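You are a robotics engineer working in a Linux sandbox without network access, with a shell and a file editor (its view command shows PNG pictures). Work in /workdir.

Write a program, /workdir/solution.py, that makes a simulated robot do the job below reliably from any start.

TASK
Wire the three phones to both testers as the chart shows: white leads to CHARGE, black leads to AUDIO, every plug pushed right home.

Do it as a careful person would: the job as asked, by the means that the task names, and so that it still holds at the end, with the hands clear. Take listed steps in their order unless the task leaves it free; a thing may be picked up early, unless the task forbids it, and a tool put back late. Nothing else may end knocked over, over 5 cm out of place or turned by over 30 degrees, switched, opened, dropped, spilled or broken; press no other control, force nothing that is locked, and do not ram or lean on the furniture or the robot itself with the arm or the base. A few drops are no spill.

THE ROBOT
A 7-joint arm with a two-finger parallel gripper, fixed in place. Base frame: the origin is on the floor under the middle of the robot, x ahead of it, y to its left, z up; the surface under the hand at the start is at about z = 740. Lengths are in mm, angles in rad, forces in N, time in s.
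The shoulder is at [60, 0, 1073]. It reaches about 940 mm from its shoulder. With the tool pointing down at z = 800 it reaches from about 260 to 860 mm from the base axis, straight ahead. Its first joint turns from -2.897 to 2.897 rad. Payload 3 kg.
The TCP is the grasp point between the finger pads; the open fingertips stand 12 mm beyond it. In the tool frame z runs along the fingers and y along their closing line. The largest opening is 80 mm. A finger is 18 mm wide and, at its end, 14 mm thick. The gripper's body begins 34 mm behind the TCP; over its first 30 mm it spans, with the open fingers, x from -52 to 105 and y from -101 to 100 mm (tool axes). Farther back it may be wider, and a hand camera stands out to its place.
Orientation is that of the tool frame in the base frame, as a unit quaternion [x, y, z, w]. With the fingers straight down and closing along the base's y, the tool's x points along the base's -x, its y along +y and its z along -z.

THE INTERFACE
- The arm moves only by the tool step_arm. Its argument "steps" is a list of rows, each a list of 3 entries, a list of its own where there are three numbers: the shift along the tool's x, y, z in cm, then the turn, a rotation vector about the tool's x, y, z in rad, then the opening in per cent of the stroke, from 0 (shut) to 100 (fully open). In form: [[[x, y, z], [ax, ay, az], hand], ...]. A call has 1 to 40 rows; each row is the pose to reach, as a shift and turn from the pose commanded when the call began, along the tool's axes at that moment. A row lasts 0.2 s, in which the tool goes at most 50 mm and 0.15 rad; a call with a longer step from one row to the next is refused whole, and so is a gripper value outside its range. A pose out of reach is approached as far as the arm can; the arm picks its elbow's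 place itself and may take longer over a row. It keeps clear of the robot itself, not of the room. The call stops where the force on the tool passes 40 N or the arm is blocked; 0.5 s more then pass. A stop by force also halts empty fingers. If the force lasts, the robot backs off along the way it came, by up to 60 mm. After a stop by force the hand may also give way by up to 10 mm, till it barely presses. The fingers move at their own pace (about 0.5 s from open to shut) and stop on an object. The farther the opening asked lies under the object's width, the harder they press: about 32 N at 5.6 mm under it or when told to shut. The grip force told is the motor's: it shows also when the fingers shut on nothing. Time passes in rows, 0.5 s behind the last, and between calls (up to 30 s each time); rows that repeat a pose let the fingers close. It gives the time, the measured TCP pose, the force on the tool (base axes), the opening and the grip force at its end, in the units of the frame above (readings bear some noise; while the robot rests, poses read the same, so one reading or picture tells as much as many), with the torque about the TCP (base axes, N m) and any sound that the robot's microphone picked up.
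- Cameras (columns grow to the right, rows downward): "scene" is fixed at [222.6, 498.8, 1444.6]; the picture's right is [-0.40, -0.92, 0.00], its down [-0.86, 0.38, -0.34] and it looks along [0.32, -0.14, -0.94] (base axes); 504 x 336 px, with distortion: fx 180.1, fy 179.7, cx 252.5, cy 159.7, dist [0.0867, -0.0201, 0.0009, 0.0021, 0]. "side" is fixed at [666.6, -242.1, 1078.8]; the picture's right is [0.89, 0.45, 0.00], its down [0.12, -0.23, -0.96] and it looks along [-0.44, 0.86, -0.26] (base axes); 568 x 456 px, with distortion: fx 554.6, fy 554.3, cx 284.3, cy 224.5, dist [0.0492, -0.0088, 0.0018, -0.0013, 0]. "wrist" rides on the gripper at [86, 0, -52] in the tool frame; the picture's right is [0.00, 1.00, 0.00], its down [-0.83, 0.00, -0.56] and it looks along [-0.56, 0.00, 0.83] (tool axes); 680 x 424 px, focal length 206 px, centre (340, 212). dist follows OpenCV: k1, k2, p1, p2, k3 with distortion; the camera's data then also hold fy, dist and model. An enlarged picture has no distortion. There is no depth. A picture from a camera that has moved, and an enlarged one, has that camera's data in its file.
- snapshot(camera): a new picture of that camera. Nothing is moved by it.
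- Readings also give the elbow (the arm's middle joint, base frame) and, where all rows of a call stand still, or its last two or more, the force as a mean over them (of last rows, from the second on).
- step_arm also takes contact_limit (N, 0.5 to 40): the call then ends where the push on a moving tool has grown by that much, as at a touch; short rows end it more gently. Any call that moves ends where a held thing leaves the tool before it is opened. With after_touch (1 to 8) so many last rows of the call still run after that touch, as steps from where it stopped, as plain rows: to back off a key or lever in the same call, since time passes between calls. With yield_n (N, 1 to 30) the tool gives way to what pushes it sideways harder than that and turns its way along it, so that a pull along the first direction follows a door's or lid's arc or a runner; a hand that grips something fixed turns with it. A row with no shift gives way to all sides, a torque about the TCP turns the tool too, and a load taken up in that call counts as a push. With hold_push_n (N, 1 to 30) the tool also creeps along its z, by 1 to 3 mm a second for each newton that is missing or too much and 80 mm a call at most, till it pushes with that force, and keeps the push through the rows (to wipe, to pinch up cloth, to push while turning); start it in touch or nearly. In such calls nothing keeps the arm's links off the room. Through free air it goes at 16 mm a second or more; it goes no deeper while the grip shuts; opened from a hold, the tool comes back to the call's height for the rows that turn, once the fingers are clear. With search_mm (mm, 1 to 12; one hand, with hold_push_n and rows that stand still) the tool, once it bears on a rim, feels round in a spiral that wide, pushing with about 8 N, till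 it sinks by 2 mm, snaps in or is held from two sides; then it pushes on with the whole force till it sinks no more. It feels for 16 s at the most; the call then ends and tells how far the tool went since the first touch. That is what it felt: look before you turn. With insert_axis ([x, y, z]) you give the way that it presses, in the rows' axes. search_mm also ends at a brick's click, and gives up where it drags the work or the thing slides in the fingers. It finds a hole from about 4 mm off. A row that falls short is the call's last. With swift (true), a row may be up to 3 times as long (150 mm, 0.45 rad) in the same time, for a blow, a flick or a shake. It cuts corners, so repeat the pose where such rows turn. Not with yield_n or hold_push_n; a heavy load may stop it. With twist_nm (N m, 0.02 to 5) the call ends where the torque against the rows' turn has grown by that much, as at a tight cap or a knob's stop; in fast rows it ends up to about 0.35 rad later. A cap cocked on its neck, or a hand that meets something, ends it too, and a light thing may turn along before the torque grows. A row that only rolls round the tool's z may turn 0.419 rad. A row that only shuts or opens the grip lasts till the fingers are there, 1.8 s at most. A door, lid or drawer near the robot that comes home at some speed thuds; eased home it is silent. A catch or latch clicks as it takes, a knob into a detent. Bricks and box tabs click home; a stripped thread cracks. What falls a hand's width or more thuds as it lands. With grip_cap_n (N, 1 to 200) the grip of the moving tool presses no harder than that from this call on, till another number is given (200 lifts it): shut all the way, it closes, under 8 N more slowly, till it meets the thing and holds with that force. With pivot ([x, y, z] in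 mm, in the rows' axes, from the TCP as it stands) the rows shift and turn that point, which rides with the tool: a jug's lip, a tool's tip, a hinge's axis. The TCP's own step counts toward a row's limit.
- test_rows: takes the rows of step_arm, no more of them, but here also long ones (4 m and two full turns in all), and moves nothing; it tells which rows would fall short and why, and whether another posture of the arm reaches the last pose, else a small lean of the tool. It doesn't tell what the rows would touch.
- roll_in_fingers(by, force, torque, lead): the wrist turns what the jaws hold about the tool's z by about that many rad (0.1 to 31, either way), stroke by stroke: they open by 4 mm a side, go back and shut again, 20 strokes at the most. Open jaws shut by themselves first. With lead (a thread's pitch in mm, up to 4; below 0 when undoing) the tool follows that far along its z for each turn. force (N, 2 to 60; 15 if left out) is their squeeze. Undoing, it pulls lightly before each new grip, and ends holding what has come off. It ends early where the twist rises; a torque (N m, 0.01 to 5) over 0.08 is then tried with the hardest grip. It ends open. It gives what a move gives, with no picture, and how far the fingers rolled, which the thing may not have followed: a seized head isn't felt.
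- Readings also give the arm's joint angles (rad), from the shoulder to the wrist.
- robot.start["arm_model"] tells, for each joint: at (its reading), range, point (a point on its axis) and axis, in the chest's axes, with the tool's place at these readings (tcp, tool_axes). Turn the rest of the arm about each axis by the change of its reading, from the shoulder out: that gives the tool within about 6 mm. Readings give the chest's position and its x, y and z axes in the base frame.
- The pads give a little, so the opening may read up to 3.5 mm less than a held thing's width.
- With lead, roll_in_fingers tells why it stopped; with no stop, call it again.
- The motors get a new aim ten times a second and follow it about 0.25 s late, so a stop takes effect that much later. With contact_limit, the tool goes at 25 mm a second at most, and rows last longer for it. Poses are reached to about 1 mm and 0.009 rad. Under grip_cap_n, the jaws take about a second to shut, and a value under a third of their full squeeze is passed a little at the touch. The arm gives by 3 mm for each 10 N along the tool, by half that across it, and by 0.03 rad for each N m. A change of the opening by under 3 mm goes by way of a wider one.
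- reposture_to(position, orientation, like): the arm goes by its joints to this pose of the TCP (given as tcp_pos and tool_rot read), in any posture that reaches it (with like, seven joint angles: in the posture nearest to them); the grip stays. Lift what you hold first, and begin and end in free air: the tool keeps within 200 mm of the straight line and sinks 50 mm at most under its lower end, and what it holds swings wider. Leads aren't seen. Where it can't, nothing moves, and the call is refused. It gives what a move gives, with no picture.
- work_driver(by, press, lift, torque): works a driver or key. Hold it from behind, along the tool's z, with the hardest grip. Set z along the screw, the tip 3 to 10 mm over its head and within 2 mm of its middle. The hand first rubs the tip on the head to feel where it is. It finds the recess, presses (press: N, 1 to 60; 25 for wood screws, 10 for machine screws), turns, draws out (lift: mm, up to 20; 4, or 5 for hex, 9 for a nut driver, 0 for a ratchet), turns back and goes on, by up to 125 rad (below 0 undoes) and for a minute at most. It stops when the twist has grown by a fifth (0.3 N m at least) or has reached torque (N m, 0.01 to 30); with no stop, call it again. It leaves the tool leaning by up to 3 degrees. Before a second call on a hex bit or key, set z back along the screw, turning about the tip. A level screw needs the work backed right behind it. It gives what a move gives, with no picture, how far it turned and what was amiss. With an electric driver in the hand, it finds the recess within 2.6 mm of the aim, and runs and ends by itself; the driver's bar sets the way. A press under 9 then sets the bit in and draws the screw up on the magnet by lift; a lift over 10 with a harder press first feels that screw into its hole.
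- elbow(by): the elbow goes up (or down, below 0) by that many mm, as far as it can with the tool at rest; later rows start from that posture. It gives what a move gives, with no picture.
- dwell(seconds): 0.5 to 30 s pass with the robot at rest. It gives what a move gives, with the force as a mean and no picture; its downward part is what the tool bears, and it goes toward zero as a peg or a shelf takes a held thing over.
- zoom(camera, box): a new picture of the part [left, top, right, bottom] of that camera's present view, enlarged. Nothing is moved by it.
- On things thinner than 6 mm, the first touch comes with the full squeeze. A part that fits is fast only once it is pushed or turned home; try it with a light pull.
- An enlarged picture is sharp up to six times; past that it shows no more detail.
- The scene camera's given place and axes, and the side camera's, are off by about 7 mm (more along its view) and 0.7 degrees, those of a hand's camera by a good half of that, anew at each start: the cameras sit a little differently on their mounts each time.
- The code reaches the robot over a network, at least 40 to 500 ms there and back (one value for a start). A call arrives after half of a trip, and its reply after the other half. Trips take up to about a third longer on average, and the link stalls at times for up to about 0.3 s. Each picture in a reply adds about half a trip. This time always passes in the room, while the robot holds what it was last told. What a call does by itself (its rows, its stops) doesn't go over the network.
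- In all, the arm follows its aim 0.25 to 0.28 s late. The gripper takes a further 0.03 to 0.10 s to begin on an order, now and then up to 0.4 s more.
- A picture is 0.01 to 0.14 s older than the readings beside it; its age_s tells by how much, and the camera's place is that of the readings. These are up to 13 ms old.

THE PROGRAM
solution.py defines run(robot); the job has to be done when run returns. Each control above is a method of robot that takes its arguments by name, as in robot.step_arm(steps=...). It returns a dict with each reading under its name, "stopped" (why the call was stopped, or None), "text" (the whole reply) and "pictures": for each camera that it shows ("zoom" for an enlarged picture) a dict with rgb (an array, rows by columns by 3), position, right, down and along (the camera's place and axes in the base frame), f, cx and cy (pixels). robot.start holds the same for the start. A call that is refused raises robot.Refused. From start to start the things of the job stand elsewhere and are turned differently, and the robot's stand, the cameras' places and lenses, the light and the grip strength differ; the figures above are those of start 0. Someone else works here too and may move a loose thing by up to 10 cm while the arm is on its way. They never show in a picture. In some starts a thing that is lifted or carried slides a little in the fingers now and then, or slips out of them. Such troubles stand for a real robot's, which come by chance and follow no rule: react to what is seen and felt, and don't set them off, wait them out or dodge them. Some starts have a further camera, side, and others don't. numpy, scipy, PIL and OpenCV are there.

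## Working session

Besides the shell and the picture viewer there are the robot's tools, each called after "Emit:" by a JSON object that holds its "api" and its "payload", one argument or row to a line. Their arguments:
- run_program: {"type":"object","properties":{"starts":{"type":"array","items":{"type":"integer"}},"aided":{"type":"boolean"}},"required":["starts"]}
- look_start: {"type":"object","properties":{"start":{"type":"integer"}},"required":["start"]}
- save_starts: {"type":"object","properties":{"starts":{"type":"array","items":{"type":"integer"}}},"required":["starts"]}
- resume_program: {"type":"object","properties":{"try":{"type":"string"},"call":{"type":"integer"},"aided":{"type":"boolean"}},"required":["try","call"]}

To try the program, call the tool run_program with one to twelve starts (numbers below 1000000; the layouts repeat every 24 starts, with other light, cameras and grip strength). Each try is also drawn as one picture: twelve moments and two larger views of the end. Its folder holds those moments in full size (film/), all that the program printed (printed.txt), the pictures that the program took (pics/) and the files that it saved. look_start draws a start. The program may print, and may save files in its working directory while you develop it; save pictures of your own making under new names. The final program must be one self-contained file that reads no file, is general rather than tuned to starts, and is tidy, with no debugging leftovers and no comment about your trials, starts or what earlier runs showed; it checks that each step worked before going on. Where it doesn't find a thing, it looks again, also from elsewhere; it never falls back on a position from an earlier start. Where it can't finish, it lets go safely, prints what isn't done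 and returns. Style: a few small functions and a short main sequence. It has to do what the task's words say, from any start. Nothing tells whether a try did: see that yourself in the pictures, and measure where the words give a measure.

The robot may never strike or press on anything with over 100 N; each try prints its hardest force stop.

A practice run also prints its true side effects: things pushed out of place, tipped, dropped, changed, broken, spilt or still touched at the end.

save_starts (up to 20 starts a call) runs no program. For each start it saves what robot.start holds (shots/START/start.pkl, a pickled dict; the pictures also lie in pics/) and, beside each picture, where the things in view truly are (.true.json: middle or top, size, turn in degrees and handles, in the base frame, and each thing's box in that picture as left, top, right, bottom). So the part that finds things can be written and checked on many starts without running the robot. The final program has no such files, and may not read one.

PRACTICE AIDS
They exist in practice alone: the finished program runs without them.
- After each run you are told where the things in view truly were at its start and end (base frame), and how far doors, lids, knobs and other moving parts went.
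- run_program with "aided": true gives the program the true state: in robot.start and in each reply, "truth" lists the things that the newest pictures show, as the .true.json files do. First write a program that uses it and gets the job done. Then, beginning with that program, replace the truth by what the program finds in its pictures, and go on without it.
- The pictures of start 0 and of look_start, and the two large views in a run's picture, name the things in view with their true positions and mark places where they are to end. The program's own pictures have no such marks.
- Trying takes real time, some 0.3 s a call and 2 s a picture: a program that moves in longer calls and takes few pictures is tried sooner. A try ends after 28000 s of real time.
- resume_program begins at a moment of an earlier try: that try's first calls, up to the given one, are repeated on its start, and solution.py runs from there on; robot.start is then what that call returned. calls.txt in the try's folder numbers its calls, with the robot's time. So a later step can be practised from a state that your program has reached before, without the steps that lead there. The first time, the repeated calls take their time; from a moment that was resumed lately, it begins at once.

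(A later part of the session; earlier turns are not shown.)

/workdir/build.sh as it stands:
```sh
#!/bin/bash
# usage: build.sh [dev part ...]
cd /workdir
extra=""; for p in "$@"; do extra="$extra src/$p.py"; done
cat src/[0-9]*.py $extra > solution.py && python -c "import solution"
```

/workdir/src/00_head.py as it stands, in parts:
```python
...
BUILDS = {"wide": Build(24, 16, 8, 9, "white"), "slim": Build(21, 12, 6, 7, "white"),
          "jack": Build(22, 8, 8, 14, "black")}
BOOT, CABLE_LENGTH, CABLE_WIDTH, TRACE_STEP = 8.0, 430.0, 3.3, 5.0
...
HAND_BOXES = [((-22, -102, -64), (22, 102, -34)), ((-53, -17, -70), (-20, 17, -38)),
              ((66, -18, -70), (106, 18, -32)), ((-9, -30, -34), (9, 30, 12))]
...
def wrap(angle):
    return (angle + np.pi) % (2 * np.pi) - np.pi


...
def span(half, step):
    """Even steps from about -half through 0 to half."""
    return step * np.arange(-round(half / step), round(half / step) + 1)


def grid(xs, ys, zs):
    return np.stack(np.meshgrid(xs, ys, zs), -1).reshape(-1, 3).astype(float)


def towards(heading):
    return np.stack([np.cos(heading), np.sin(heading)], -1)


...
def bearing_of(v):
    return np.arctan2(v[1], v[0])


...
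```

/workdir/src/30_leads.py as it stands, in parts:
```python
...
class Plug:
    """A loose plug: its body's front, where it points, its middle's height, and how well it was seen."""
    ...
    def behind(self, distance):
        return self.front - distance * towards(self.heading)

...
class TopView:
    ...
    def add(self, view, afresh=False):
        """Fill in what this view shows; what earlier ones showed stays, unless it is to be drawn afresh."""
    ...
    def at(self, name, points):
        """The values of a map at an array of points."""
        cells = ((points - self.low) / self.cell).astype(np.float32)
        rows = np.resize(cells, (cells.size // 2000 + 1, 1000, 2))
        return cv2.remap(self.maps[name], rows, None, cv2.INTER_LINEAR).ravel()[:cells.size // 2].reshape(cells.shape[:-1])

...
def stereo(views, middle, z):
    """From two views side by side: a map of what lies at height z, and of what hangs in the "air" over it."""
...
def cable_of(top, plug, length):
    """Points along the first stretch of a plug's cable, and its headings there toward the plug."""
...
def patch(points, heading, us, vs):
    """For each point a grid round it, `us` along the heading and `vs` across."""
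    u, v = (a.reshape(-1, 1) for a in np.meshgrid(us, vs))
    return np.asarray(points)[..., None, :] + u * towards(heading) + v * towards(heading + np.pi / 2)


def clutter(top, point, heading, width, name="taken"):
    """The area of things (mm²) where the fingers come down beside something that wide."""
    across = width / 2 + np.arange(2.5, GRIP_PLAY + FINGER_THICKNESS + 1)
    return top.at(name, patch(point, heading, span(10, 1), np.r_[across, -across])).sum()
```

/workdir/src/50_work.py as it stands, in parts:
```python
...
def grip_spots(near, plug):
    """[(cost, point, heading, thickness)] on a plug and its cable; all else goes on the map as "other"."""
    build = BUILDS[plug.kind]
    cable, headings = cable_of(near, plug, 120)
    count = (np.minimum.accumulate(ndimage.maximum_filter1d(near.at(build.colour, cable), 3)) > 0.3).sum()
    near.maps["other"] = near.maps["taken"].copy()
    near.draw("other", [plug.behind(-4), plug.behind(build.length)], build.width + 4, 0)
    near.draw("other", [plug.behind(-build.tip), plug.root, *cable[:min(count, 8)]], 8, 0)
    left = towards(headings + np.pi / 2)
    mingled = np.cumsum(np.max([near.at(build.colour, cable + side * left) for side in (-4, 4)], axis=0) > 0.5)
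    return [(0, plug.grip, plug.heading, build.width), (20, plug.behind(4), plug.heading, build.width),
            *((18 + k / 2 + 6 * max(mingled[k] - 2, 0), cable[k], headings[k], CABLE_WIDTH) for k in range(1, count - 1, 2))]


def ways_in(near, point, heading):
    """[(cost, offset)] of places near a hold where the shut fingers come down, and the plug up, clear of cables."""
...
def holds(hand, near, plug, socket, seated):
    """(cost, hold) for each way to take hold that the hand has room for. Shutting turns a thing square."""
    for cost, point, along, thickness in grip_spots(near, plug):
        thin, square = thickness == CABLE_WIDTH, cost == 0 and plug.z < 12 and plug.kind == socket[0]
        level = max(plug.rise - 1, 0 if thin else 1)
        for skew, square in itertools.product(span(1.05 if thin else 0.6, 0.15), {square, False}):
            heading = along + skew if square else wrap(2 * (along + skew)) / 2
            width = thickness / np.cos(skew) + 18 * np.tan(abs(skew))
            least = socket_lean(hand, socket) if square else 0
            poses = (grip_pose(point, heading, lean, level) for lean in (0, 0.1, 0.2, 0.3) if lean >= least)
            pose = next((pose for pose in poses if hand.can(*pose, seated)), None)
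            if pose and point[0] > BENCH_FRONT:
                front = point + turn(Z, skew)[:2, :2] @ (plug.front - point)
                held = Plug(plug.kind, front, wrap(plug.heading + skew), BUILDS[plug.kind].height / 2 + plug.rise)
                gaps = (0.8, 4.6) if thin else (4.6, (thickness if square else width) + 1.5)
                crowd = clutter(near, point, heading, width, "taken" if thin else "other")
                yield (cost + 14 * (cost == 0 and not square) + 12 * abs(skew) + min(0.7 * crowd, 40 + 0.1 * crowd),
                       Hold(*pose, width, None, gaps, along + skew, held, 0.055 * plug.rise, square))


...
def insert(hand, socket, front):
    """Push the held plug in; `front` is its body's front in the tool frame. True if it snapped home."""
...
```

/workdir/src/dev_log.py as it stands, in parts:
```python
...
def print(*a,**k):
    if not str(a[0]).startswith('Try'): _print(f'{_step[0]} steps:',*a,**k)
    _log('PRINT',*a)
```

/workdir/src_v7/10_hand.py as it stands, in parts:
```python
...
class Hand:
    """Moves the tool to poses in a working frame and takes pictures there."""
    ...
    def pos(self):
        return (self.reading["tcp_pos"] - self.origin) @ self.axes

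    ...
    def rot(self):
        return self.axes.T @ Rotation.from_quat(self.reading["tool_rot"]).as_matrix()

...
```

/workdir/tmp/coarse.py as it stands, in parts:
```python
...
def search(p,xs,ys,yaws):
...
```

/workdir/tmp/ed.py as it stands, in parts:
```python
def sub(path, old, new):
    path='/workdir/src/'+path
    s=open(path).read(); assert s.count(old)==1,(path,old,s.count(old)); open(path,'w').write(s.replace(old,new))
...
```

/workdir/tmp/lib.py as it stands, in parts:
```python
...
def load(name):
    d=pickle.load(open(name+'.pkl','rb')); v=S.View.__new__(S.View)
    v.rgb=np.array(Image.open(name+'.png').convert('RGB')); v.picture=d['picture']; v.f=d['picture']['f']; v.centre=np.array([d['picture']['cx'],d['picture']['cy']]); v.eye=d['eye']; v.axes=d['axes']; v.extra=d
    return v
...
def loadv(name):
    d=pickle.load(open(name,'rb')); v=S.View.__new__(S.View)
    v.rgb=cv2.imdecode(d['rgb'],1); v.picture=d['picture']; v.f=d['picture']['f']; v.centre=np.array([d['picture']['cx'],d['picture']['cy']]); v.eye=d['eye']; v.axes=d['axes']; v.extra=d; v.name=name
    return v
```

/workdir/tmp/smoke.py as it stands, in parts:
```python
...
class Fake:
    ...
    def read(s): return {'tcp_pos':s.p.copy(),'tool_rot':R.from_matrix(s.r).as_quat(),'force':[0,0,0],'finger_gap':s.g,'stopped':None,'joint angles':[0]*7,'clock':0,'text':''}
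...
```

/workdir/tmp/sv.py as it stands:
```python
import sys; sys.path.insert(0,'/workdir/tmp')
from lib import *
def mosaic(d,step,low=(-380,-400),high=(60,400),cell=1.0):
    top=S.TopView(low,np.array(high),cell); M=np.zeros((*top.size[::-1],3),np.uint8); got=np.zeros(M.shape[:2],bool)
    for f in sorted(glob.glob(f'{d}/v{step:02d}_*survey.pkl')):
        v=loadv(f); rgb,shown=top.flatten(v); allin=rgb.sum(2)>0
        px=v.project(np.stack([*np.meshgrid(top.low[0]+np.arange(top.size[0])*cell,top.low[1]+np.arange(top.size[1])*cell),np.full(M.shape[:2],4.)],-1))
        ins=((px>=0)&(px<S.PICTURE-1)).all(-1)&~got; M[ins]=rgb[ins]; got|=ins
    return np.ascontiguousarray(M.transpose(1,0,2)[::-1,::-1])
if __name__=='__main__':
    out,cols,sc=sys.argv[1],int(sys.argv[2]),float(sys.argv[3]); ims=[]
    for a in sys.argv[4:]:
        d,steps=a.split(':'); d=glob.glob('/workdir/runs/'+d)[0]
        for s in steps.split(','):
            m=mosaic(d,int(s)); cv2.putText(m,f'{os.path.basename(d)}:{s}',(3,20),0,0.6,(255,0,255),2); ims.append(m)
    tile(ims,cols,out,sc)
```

View /tmp/a.png

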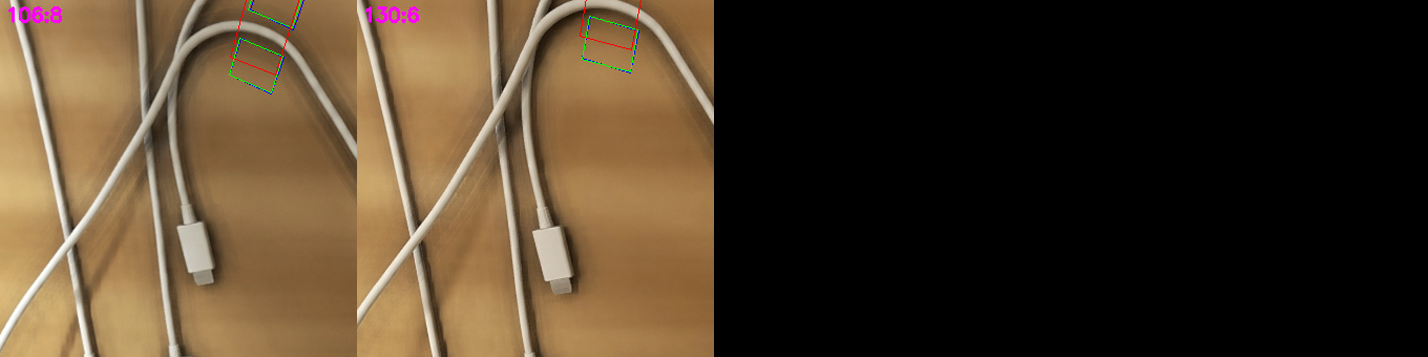

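```bash
cd /workdir/tmp; cat > mg.py <<'EOF'
import sys,re; sys.path.insert(0,'/workdir/tmp')
from lib import *
from S import *
np.set_printoptions(precision=1,suppress=True,linewidth=200)
def one(a):
    d,st=a; D='/workdir/runs/'+d
    fs=sorted(glob.glob(f'{D}/v{st:02d}_*hover.pkl')); blk=[b for b in open(D+'/log.txt').read().split('===== step ')[1:] if int(b.split()[0])==st][0]
    o,ax,mount,sh,seated=pickle.load(open(f'{D}/f{st:02d}.pkl','rb'))
    hand=Hand.__new__(Hand); hand.shoulder=sh
    hand.outline=np.vstack([grid(*(np.linspace(a, b, 2 + int((b - a) / 20)) for a, b in zip(*box))) for box in HAND_BOXES])
    K={'w':'wide','s':'slim','j':'jack'}
    e=re.search(r'\*\* exact \S+ (\w)\((\S+),(\S+),(\S+)\|(\d+)\) \[(.*?)\] z (\S+)',blk); m=re.search(r'-> \[(\w)(\S+)\]',blk)
    plug=Plug(K[e[1]],np.array(e[6].split(),float),np.radians(float(e[4])),float(e[7]),int(e[5])/100); views=[loadv(f) for f in fs]
    near=stereo(views,plug.behind(45),plug.z)
    cable,headings=cable_of(near,plug,120); left=towards(headings+np.pi/2); c=BUILDS[plug.kind].colour
    for s in (-7,-6,-5,-4,-3,0,3,4,5,6,7): print(s,near.at(c,cable+s*left))
    print('air',near.at('air',cable))
    print('head',np.degrees(headings).round())
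    H=sorted(holds(hand,near,plug,(K[m[1]],float(m[2])),seated),key=lambda o:o[0])
    seen=set()
    for cost,h in H:
        k=(tuple(np.round(h.pos[:2]/4)),h.square)
        if k in seen: continue
        seen.add(k); w=ways_in(near,h.pos[:2],bearing_of(-h.rot[:,0]))[0]
        print(round(cost,1),h.pos,h.square,'thin' if h.gaps[0]<1 else '',round(h.width,1),round(w[0],1),w[1])
for a in sys.argv[1:]:
    for s in a.split(':')[1].split(','): one((a.split(':')[0],int(s)))
EOF
python mg.py 022_start106:8 023_start130:6
```

```text
-7 [0.  0.  0.  0.  0.  0.  0.  0.5 0.5 0.  0.  0.  0.  0.1 0.4 0.  0.  0.  0.  0.  0.  0.  0.  0.  0. ]
-6 [0.  0.  0.  0.  0.  0.  0.  0.2 0.5 0.  0.  0.  0.  1.  0.  0.  0.  0.  0.  0.  0.  0.  0.  0.  0. ]
-5 [0.  0.  0.  0.  0.  0.  0.  0.3 1.  0.  0.  0.  0.  1.  0.  0.  0.  0.  0.  0.  0.  0.  0.  0.  0. ]
-4 [0.  0.  0.  0.  0.  0.  0.  0.1 0.9 0.4 0.  0.  0.3 0.3 0.  0.  0.  0.  0.  0.  0.  0.  0.  0.  0. ]
-3 [0.  0.  0.  0.  0.  0.  0.  0.  0.1 0.7 0.  0.  1.  0.  0.  0.  0.  0.  0.  0.  0.  0.  0.  0.  0. ]
0 [1.  1.  1.  1.  1.  1.  1.  1.  1.  0.6 0.8 1.  1.  1.  1.  1.  1.  1.  1.  1.  1.  1.  1.  1.  1. ]
3 [0. 0. 0. 0. 0. 0. 0. 0. 0. 0. 0. 0. 0. 0. 0. 0. 0. 0. 0. 0. 0. 0. 0. 0. 0.]
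4 [0. 0. 0. 0. 0. 0. 0. 0. 0. 0. 0. 0. 0. 0. 0. 0. 0. 0. 0. 0. 0. 0. 0. 0. 0.]
5 [0. 0. 0. 0. 0. 0. 0. 0. 0. 0. 0. 0. 0. 0. 0. 0. 0. 0. 0. 0. 0. 0. 0. 0. 0.]
6 [0. 0. 0. 0. 0. 0. 0. 0. 0. 0. 0. 0. 0. 0. 0. 0. 0. 0. 0. 0. 0. 0. 0. 0. 0.]
7 [0. 0. 0. 0. 0. 0. 0. 0. 0. 0. 0. 0. 0. 0. 0. 0. 0. 0. 0. 0. 0. 0. 0. 0. 0.]
air [0. 0. 0. 0. 0. 0. 0. 0. 0. 0. 0. 0. 0. 0. 0. 0. 0. 0. 0. 0. 0. 0. 0. 0. 0.]
head [  10.    9.    8.    7.    5.    4.    2.   -1.   -5.  -11.  -20.  -31.  -43.  -54.  -64.  -73.  -82.  -92. -101. -110. -119. -129. -137. -146. -150.]
27.7 [-199.3  131.5   12.5] False thin 3.3 4.7 [0. 0. 0.]
29.7 [-187.1  147.    12.5] False thin 3.3 5.0 [0. 0. 0.]
30.0 [-194.4  140.2   12.5] False thin 3.3 4.9 [0. 0. 0.]
39.9 [-201.2  121.7   12.5] False thin 16.3 5.1 [0. 0. 0.]
47.1 [-119.3   98.    13.5] True  12.0 2.7 [0. 4. 0.]
50.8 [-195.5  102.9   12.5] False thin 9.0 5.3 [0. 0. 0.]
61.1 [-119.3   98.    13.5] False  12.0 2.7 [0. 4. 0.]
63.6 [-199.9  111.9   12.5] False thin 16.3 6.2 [0. 0. 0.]
65.9 [-139.    94.5   12.5] False thin 3.3 3.5 [0. 8. 0.]
66.7 [-148.9   93.1   12.5] False thin 3.3 5.1 [ 4. 12.  0.]
66.7 [-168.8   91.9   12.5] False thin 21.3 7.7 [ 4. 16.  0.]
67.2 [-109.4   99.7   13.5] False  12.0 1.7 [0. 4. 0.]
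68.8 [-188.2   96.1   12.5] False thin 3.3 6.5 [0. 0. 0.]
70.1 [-158.9   92.2   12.5] False thin 3.3 8.0 [16. 12.  0.]
72.9 [-178.8   92.8   12.5] False thin 6.1 8.6 [ 8. 20.  0.]
-7 [0.  0.  0.  0.  0.  0.  0.  0.2 0.2 0.  0.  0.  0.  0.  0.  1.  0.  0.  0.  0.  0.  0.  0.  0.  0. ]
-6 [0.  0.  0.  0.  0.  0.  0.  0.5 0.6 0.  0.  0.  0.  0.  0.  0.2 0.  0.  0.  0.  0.  0.  0.  0.  0. ]
-5 [0.  0.  0.  0.  0.  0.  0.  0.2 0.4 0.  0.  0.  0.  0.  1.  0.  0.  0.  0.  0.  0.  0.  0.  0.  0. ]
-4 [0. 0. 0. 0. 0. 0. 0. 0. 0. 0. 0. 0. 0. 0. 1. 0. 0. 0. 0. 0. 0. 0. 0. 0. 0.]
-3 [0.  0.  0.  0.  0.  0.  0.  0.  0.  1.  0.  0.  0.  0.  0.6 0.  0.  0.  0.  0.  0.  0.  0.  0.  0. ]
0 [1.  1.  1.  1.  1.  1.  1.  1.  0.8 0.2 0.2 1.  1.  1.  1.  1.  1.  1.  1.  1.  1.  1.  1.  1.  1. ]
3 [0.  0.  0.  0.  0.  0.  0.  0.  0.  0.  0.  0.3 0.1 0.2 0.  0.  0.  0.  0.  0.  0.  0.  0.  0.  0. ]
4 [0. 0. 0. 0. 0. 0. 0. 0. 0. 0. 0. 0. 0. 0. 0. 0. 0. 0. 0. 0. 0. 0. 0. 0. 0.]
5 [0. 0. 0. 0. 0. 0. 0. 0. 0. 0. 0. 0. 0. 0. 0. 0. 0. 0. 0. 0. 0. 0. 0. 0. 0.]
6 [0. 0. 0. 0. 0. 0. 0. 0. 0. 0. 0. 0. 0. 0. 0. 0. 0. 0. 0. 0. 0. 0. 0. 0. 0.]
7 [0. 0. 0. 0. 0. 0. 0. 0. 0. 0. 0. 0. 0. 0. 0. 0. 0. 0. 0. 0. 0. 0. 0. 0. 0.]
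air [0. 0. 0. 0. 0. 0. 0. 0. 0. 0. 0. 0. 0. 0. 0. 0. 0. 0. 0. 0. 0. 0. 0. 0. 0.]
head [  12.   12.   10.    8.    6.    4.    2.   -0.   -4.   -8.  -12.  -19.  -32.  -46.  -58.  -69.  -79.  -87.  -95. -103. -112. -120. -128. -136. -140.]
27.5 [-200.1  127.4   12.5] False thin 3.3 3.9 [0. 0. 0.]
28.5 [-196.5  136.7   12.5] False thin 3.3 4.1 [0. 0. 0.]
29.5 [-190.3  144.6   12.5] False thin 3.3 4.9 [0. 0. 0.]
39.0 [-199.1  107.7   12.5] False thin 12.4 5.0 [0. 0. 0.]
41.3 [-201.1  117.5   12.5] False thin 12.4 5.0 [0. 0. 0.]
44.7 [-116.2   98.1   13.5] True  26.9 2.9 [0. 4. 0.]
57.6 [-193.8   99.3   12.5] False thin 6.1 5.1 [0. 0. 0.]
58.7 [-116.2   98.1   13.5] False  26.9 2.9 [0. 4. 0.]
65.6 [-165.7   91.3   12.5] False thin 21.3 7.3 [ 8. 16.  0.]
65.7 [-135.9   94.7   12.5] False thin 3.3 3.7 [0. 8. 0.]
66.3 [-145.8   92.9   12.5] False thin 3.3 5.1 [ 4. 12.  0.]
68.1 [-106.4   99.7   13.5] False  12.0 2.0 [0. 4. 0.]
69.4 [-155.7   91.8   12.5] False thin 3.3 7.4 [ 0. 16.  0.]
71.1 [-185.4   94.    12.5] False thin 3.3 6.6 [-4.  0.  0.]
71.6 [-175.7   92.    12.5] False thin 12.4 8.6 [12. 16.  0.]
```

```bash
cd /workdir/tmp; cat ed.py; python - <<'EOF'
from ed import *
sub(W,'''    left = towards(headings + np.pi / 2)
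    mingled = np.cumsum(np.max([near.at(build.colour, cable + side * left) for side in (-4, 4)], axis=0) > 0.5)
    return [(0, plug.grip, plug.heading, build.width), (20, plug.behind(4), plug.heading, build.width),
            *((18 + k / 2 + 6 * max(mingled[k] - 2, 0), cable[k], headings[k], CABLE_WIDTH) for k in range(1, count - 1, 2))]
''','''    left = towards(headings + np.pi / 2)
    mingled = np.max([near.at(build.colour, cable + side * left) for side in (-6.5, -5, -3.5, 3.5, 5, 6.5)], axis=0) > 0.4
    doubt = 6 * (np.cumsum(mingled | (near.at(build.colour, cable) < 0.5)) - 2).clip(0)
    doubt = doubt + 15 * (abs(wrap(headings - plug.heading)) - 0.6).clip(0)
    return [(0, plug.grip, plug.heading, build.width), (20, plug.behind(4), plug.heading, build.width),
            *((18 + k / 2 + doubt[k], cable[k], headings[k], CABLE_WIDTH) for k in range(1, count - 1, 2))]
''')
EOF
../build.sh dev_common dev_log; grep -l "hold.*cable" ../runs/02[23]_start*/log.txt | while read f; do d=$(basename $(dirname $f)); awk -v d=$d '/===== step/{s=$3} /\*\* hold.* cable/{printf "%s:%s ", d, s}' $f; done; echo
```

```text
def sub(path, old, new):
    path='/workdir/src/'+path
    s=open(path).read(); assert s.count(old)==1,(path,old,s.count(old)); open(path,'w').write(s.replace(old,new))
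def between(path, a, b, new):
    path='/workdir/src/'+path
    s=open(path).read(); i=s.index(a); j=s.index(b,i) if b else len(s); open(path,'w').write(s[:i]+new+s[j:])
H,A,R,L,P,W,M='00_head.py 10_hand.py 20_rig.py 30_leads.py 40_plan.py 50_work.py 60_main.py'.split()
022_start100:11 022_start100:14 022_start103:9 022_start103:12 022_start105:9 022_start105:12 022_start106:8 022_start106:10 022_start110:10 022_start110:11 022_start110:13 022_start110:26 022_start115:5 022_start115:12 022_start115:21 022_start115:31 022_start118:7 022_start118:8 022_start118:15 022_start96:7 022_start98:7 023_start122:7 023_start124:11 023_start124:14 023_start124:16 023_start124:20 023_start127:9 023_start127:11 023_start127:13 023_start127:17 023_start127:22 023_start127:23 023_start127:24 023_start127:26 023_start127:27 023_start127:35 023_start130:6 023_start132:32 023_start132:33 023_start132:35 023_start134:11 023_start134:13 023_start139:5 023_start139:6 023_start139:8 023_start139:10 023_start139:21 023_start139:40 023_start142:9 023_start142:11 023_start142:12 023_start142:15 023_start143:10 
```

```bash
cd /workdir/tmp; python rh.py 022_start106:8,10 023_start130:6 022_start100:11,14 022_start103:9,12 022_start105:9,12 022_start118:7,8,15 022_start96:7 022_start98:7 023_start122:7 023_start134:11
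```

```text
(no output)
```

View /tmp/a.png

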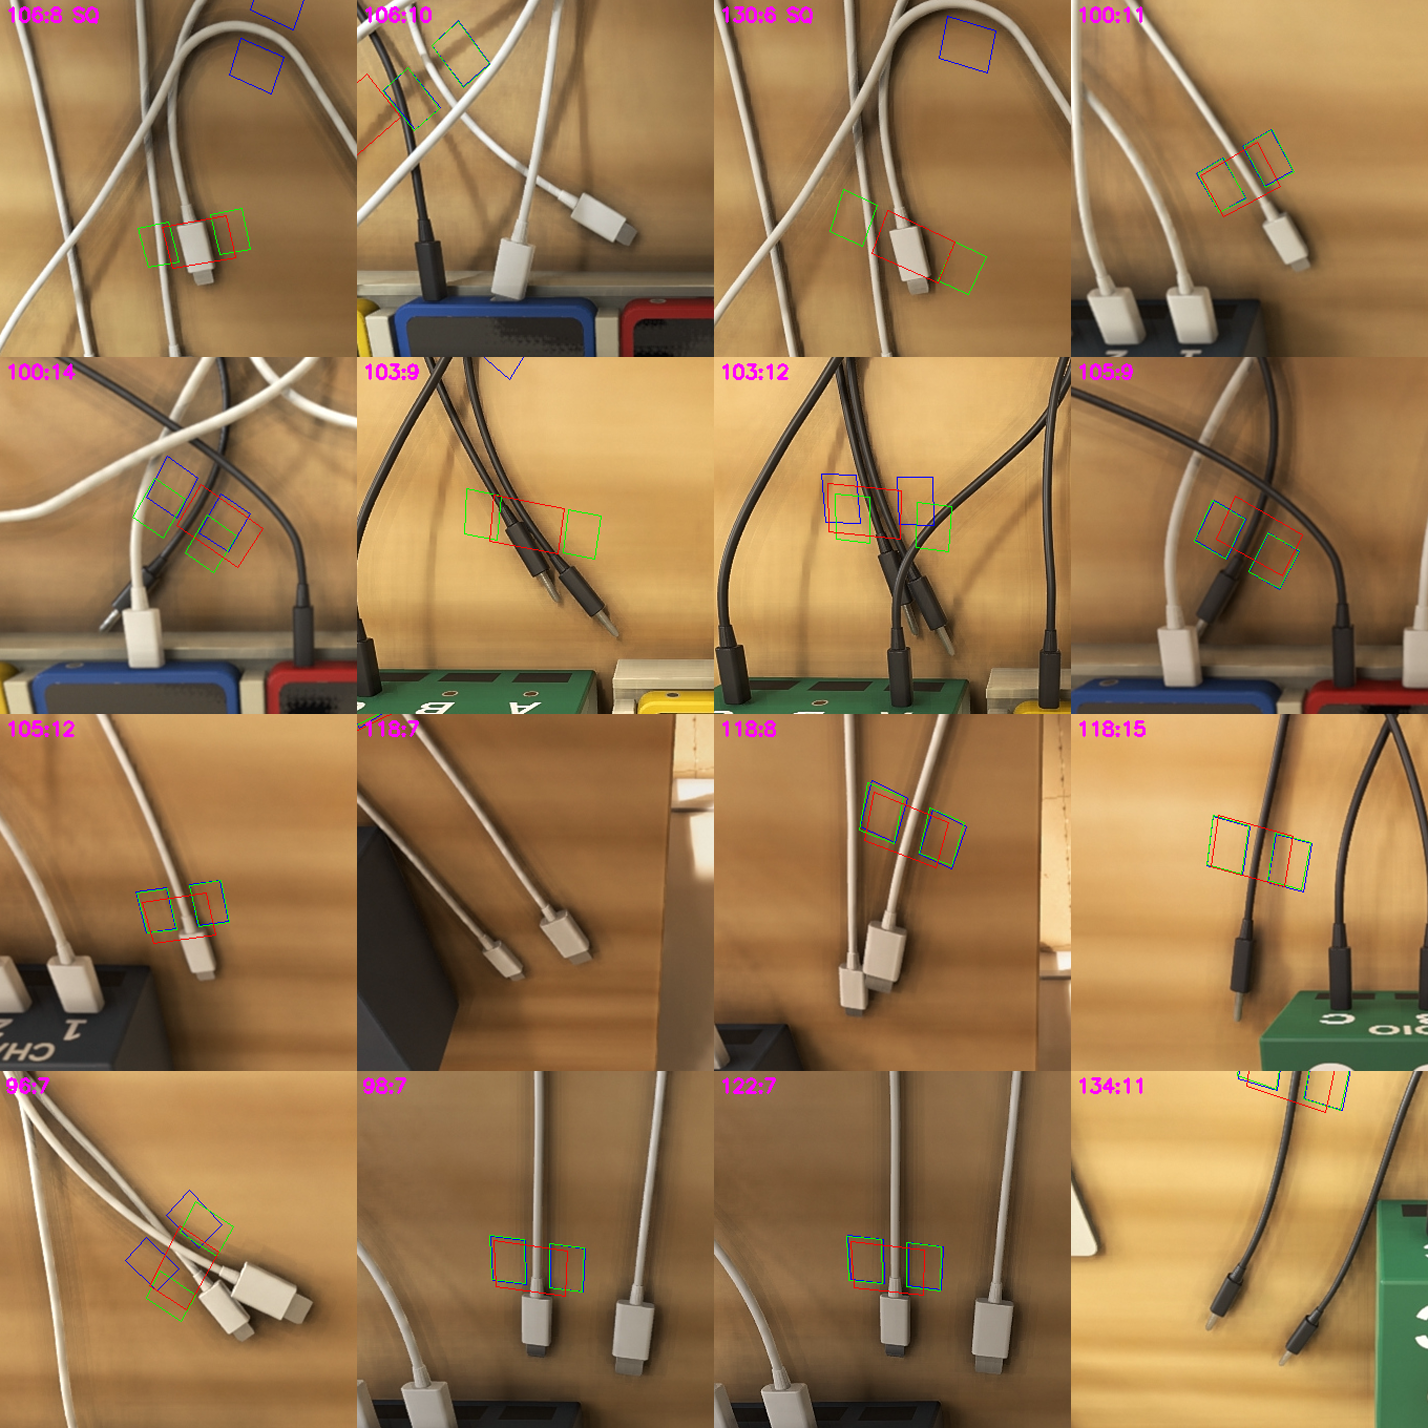

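```bash
cd /workdir/tmp; python - <<'EOF'
from ed import *
sub(W,'''plug.root, *cable[:min(count, 8)]], 8, 0)''','''plug.root, *cable[:count]], 8, 0)''')
sub(W,'''                crowd = clutter(near, point, heading, width, "taken" if thin else "other")
''','''                crowd = (clutter(near, point, heading, width, "taken" if thin else "other")
                         + near.at("other", patch(point, heading, span(10, 1), span(width / 2 + 1.5, 1))).sum())
''')
EOF
../build.sh dev_common dev_log; python rh.py 022_start106:8,10 023_start130:6 022_start100:14 022_start103:9,12 022_start96:7 023_start127:9,11,13,17,22 023_start139:5,6,8,10
```

```text
(no output)
```

View /tmp/a.png

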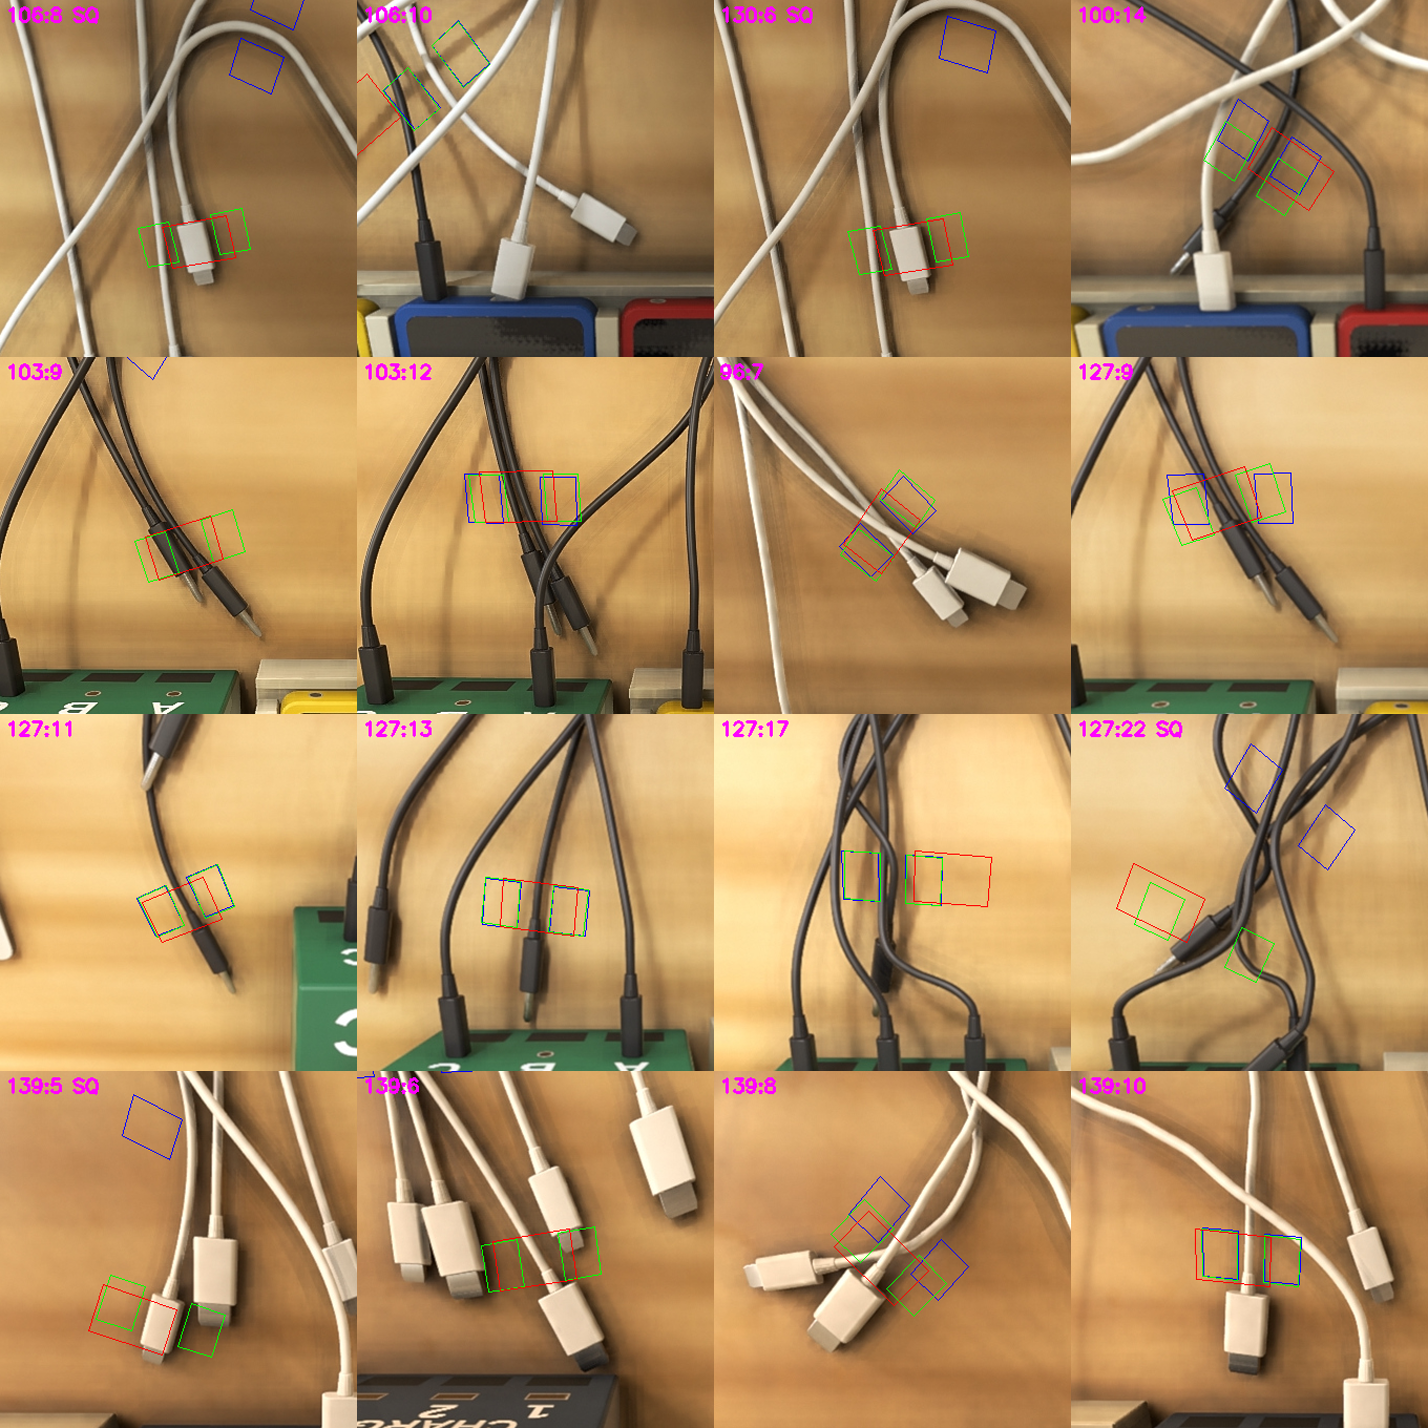

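```bash
cd /workdir; ./build.sh dev_common dev_log; timeout 500 python tmp/smoke.py 1 2 2>&1 | tail -8; rm -rf src_v8; cp -r src src_v8
```

```text
these sockets are still empty: [('wide', 230.0), ('wide', 198.0), ('wide', 166.0), ('slim', 89.0), ('slim', 3.0), ('slim', -83.0), ('jack', 62.0), ('jack', -24.0), ('jack', -110.0), ('jack', -166.0), ('jack', -198.0), ('jack', -230.0)]
```

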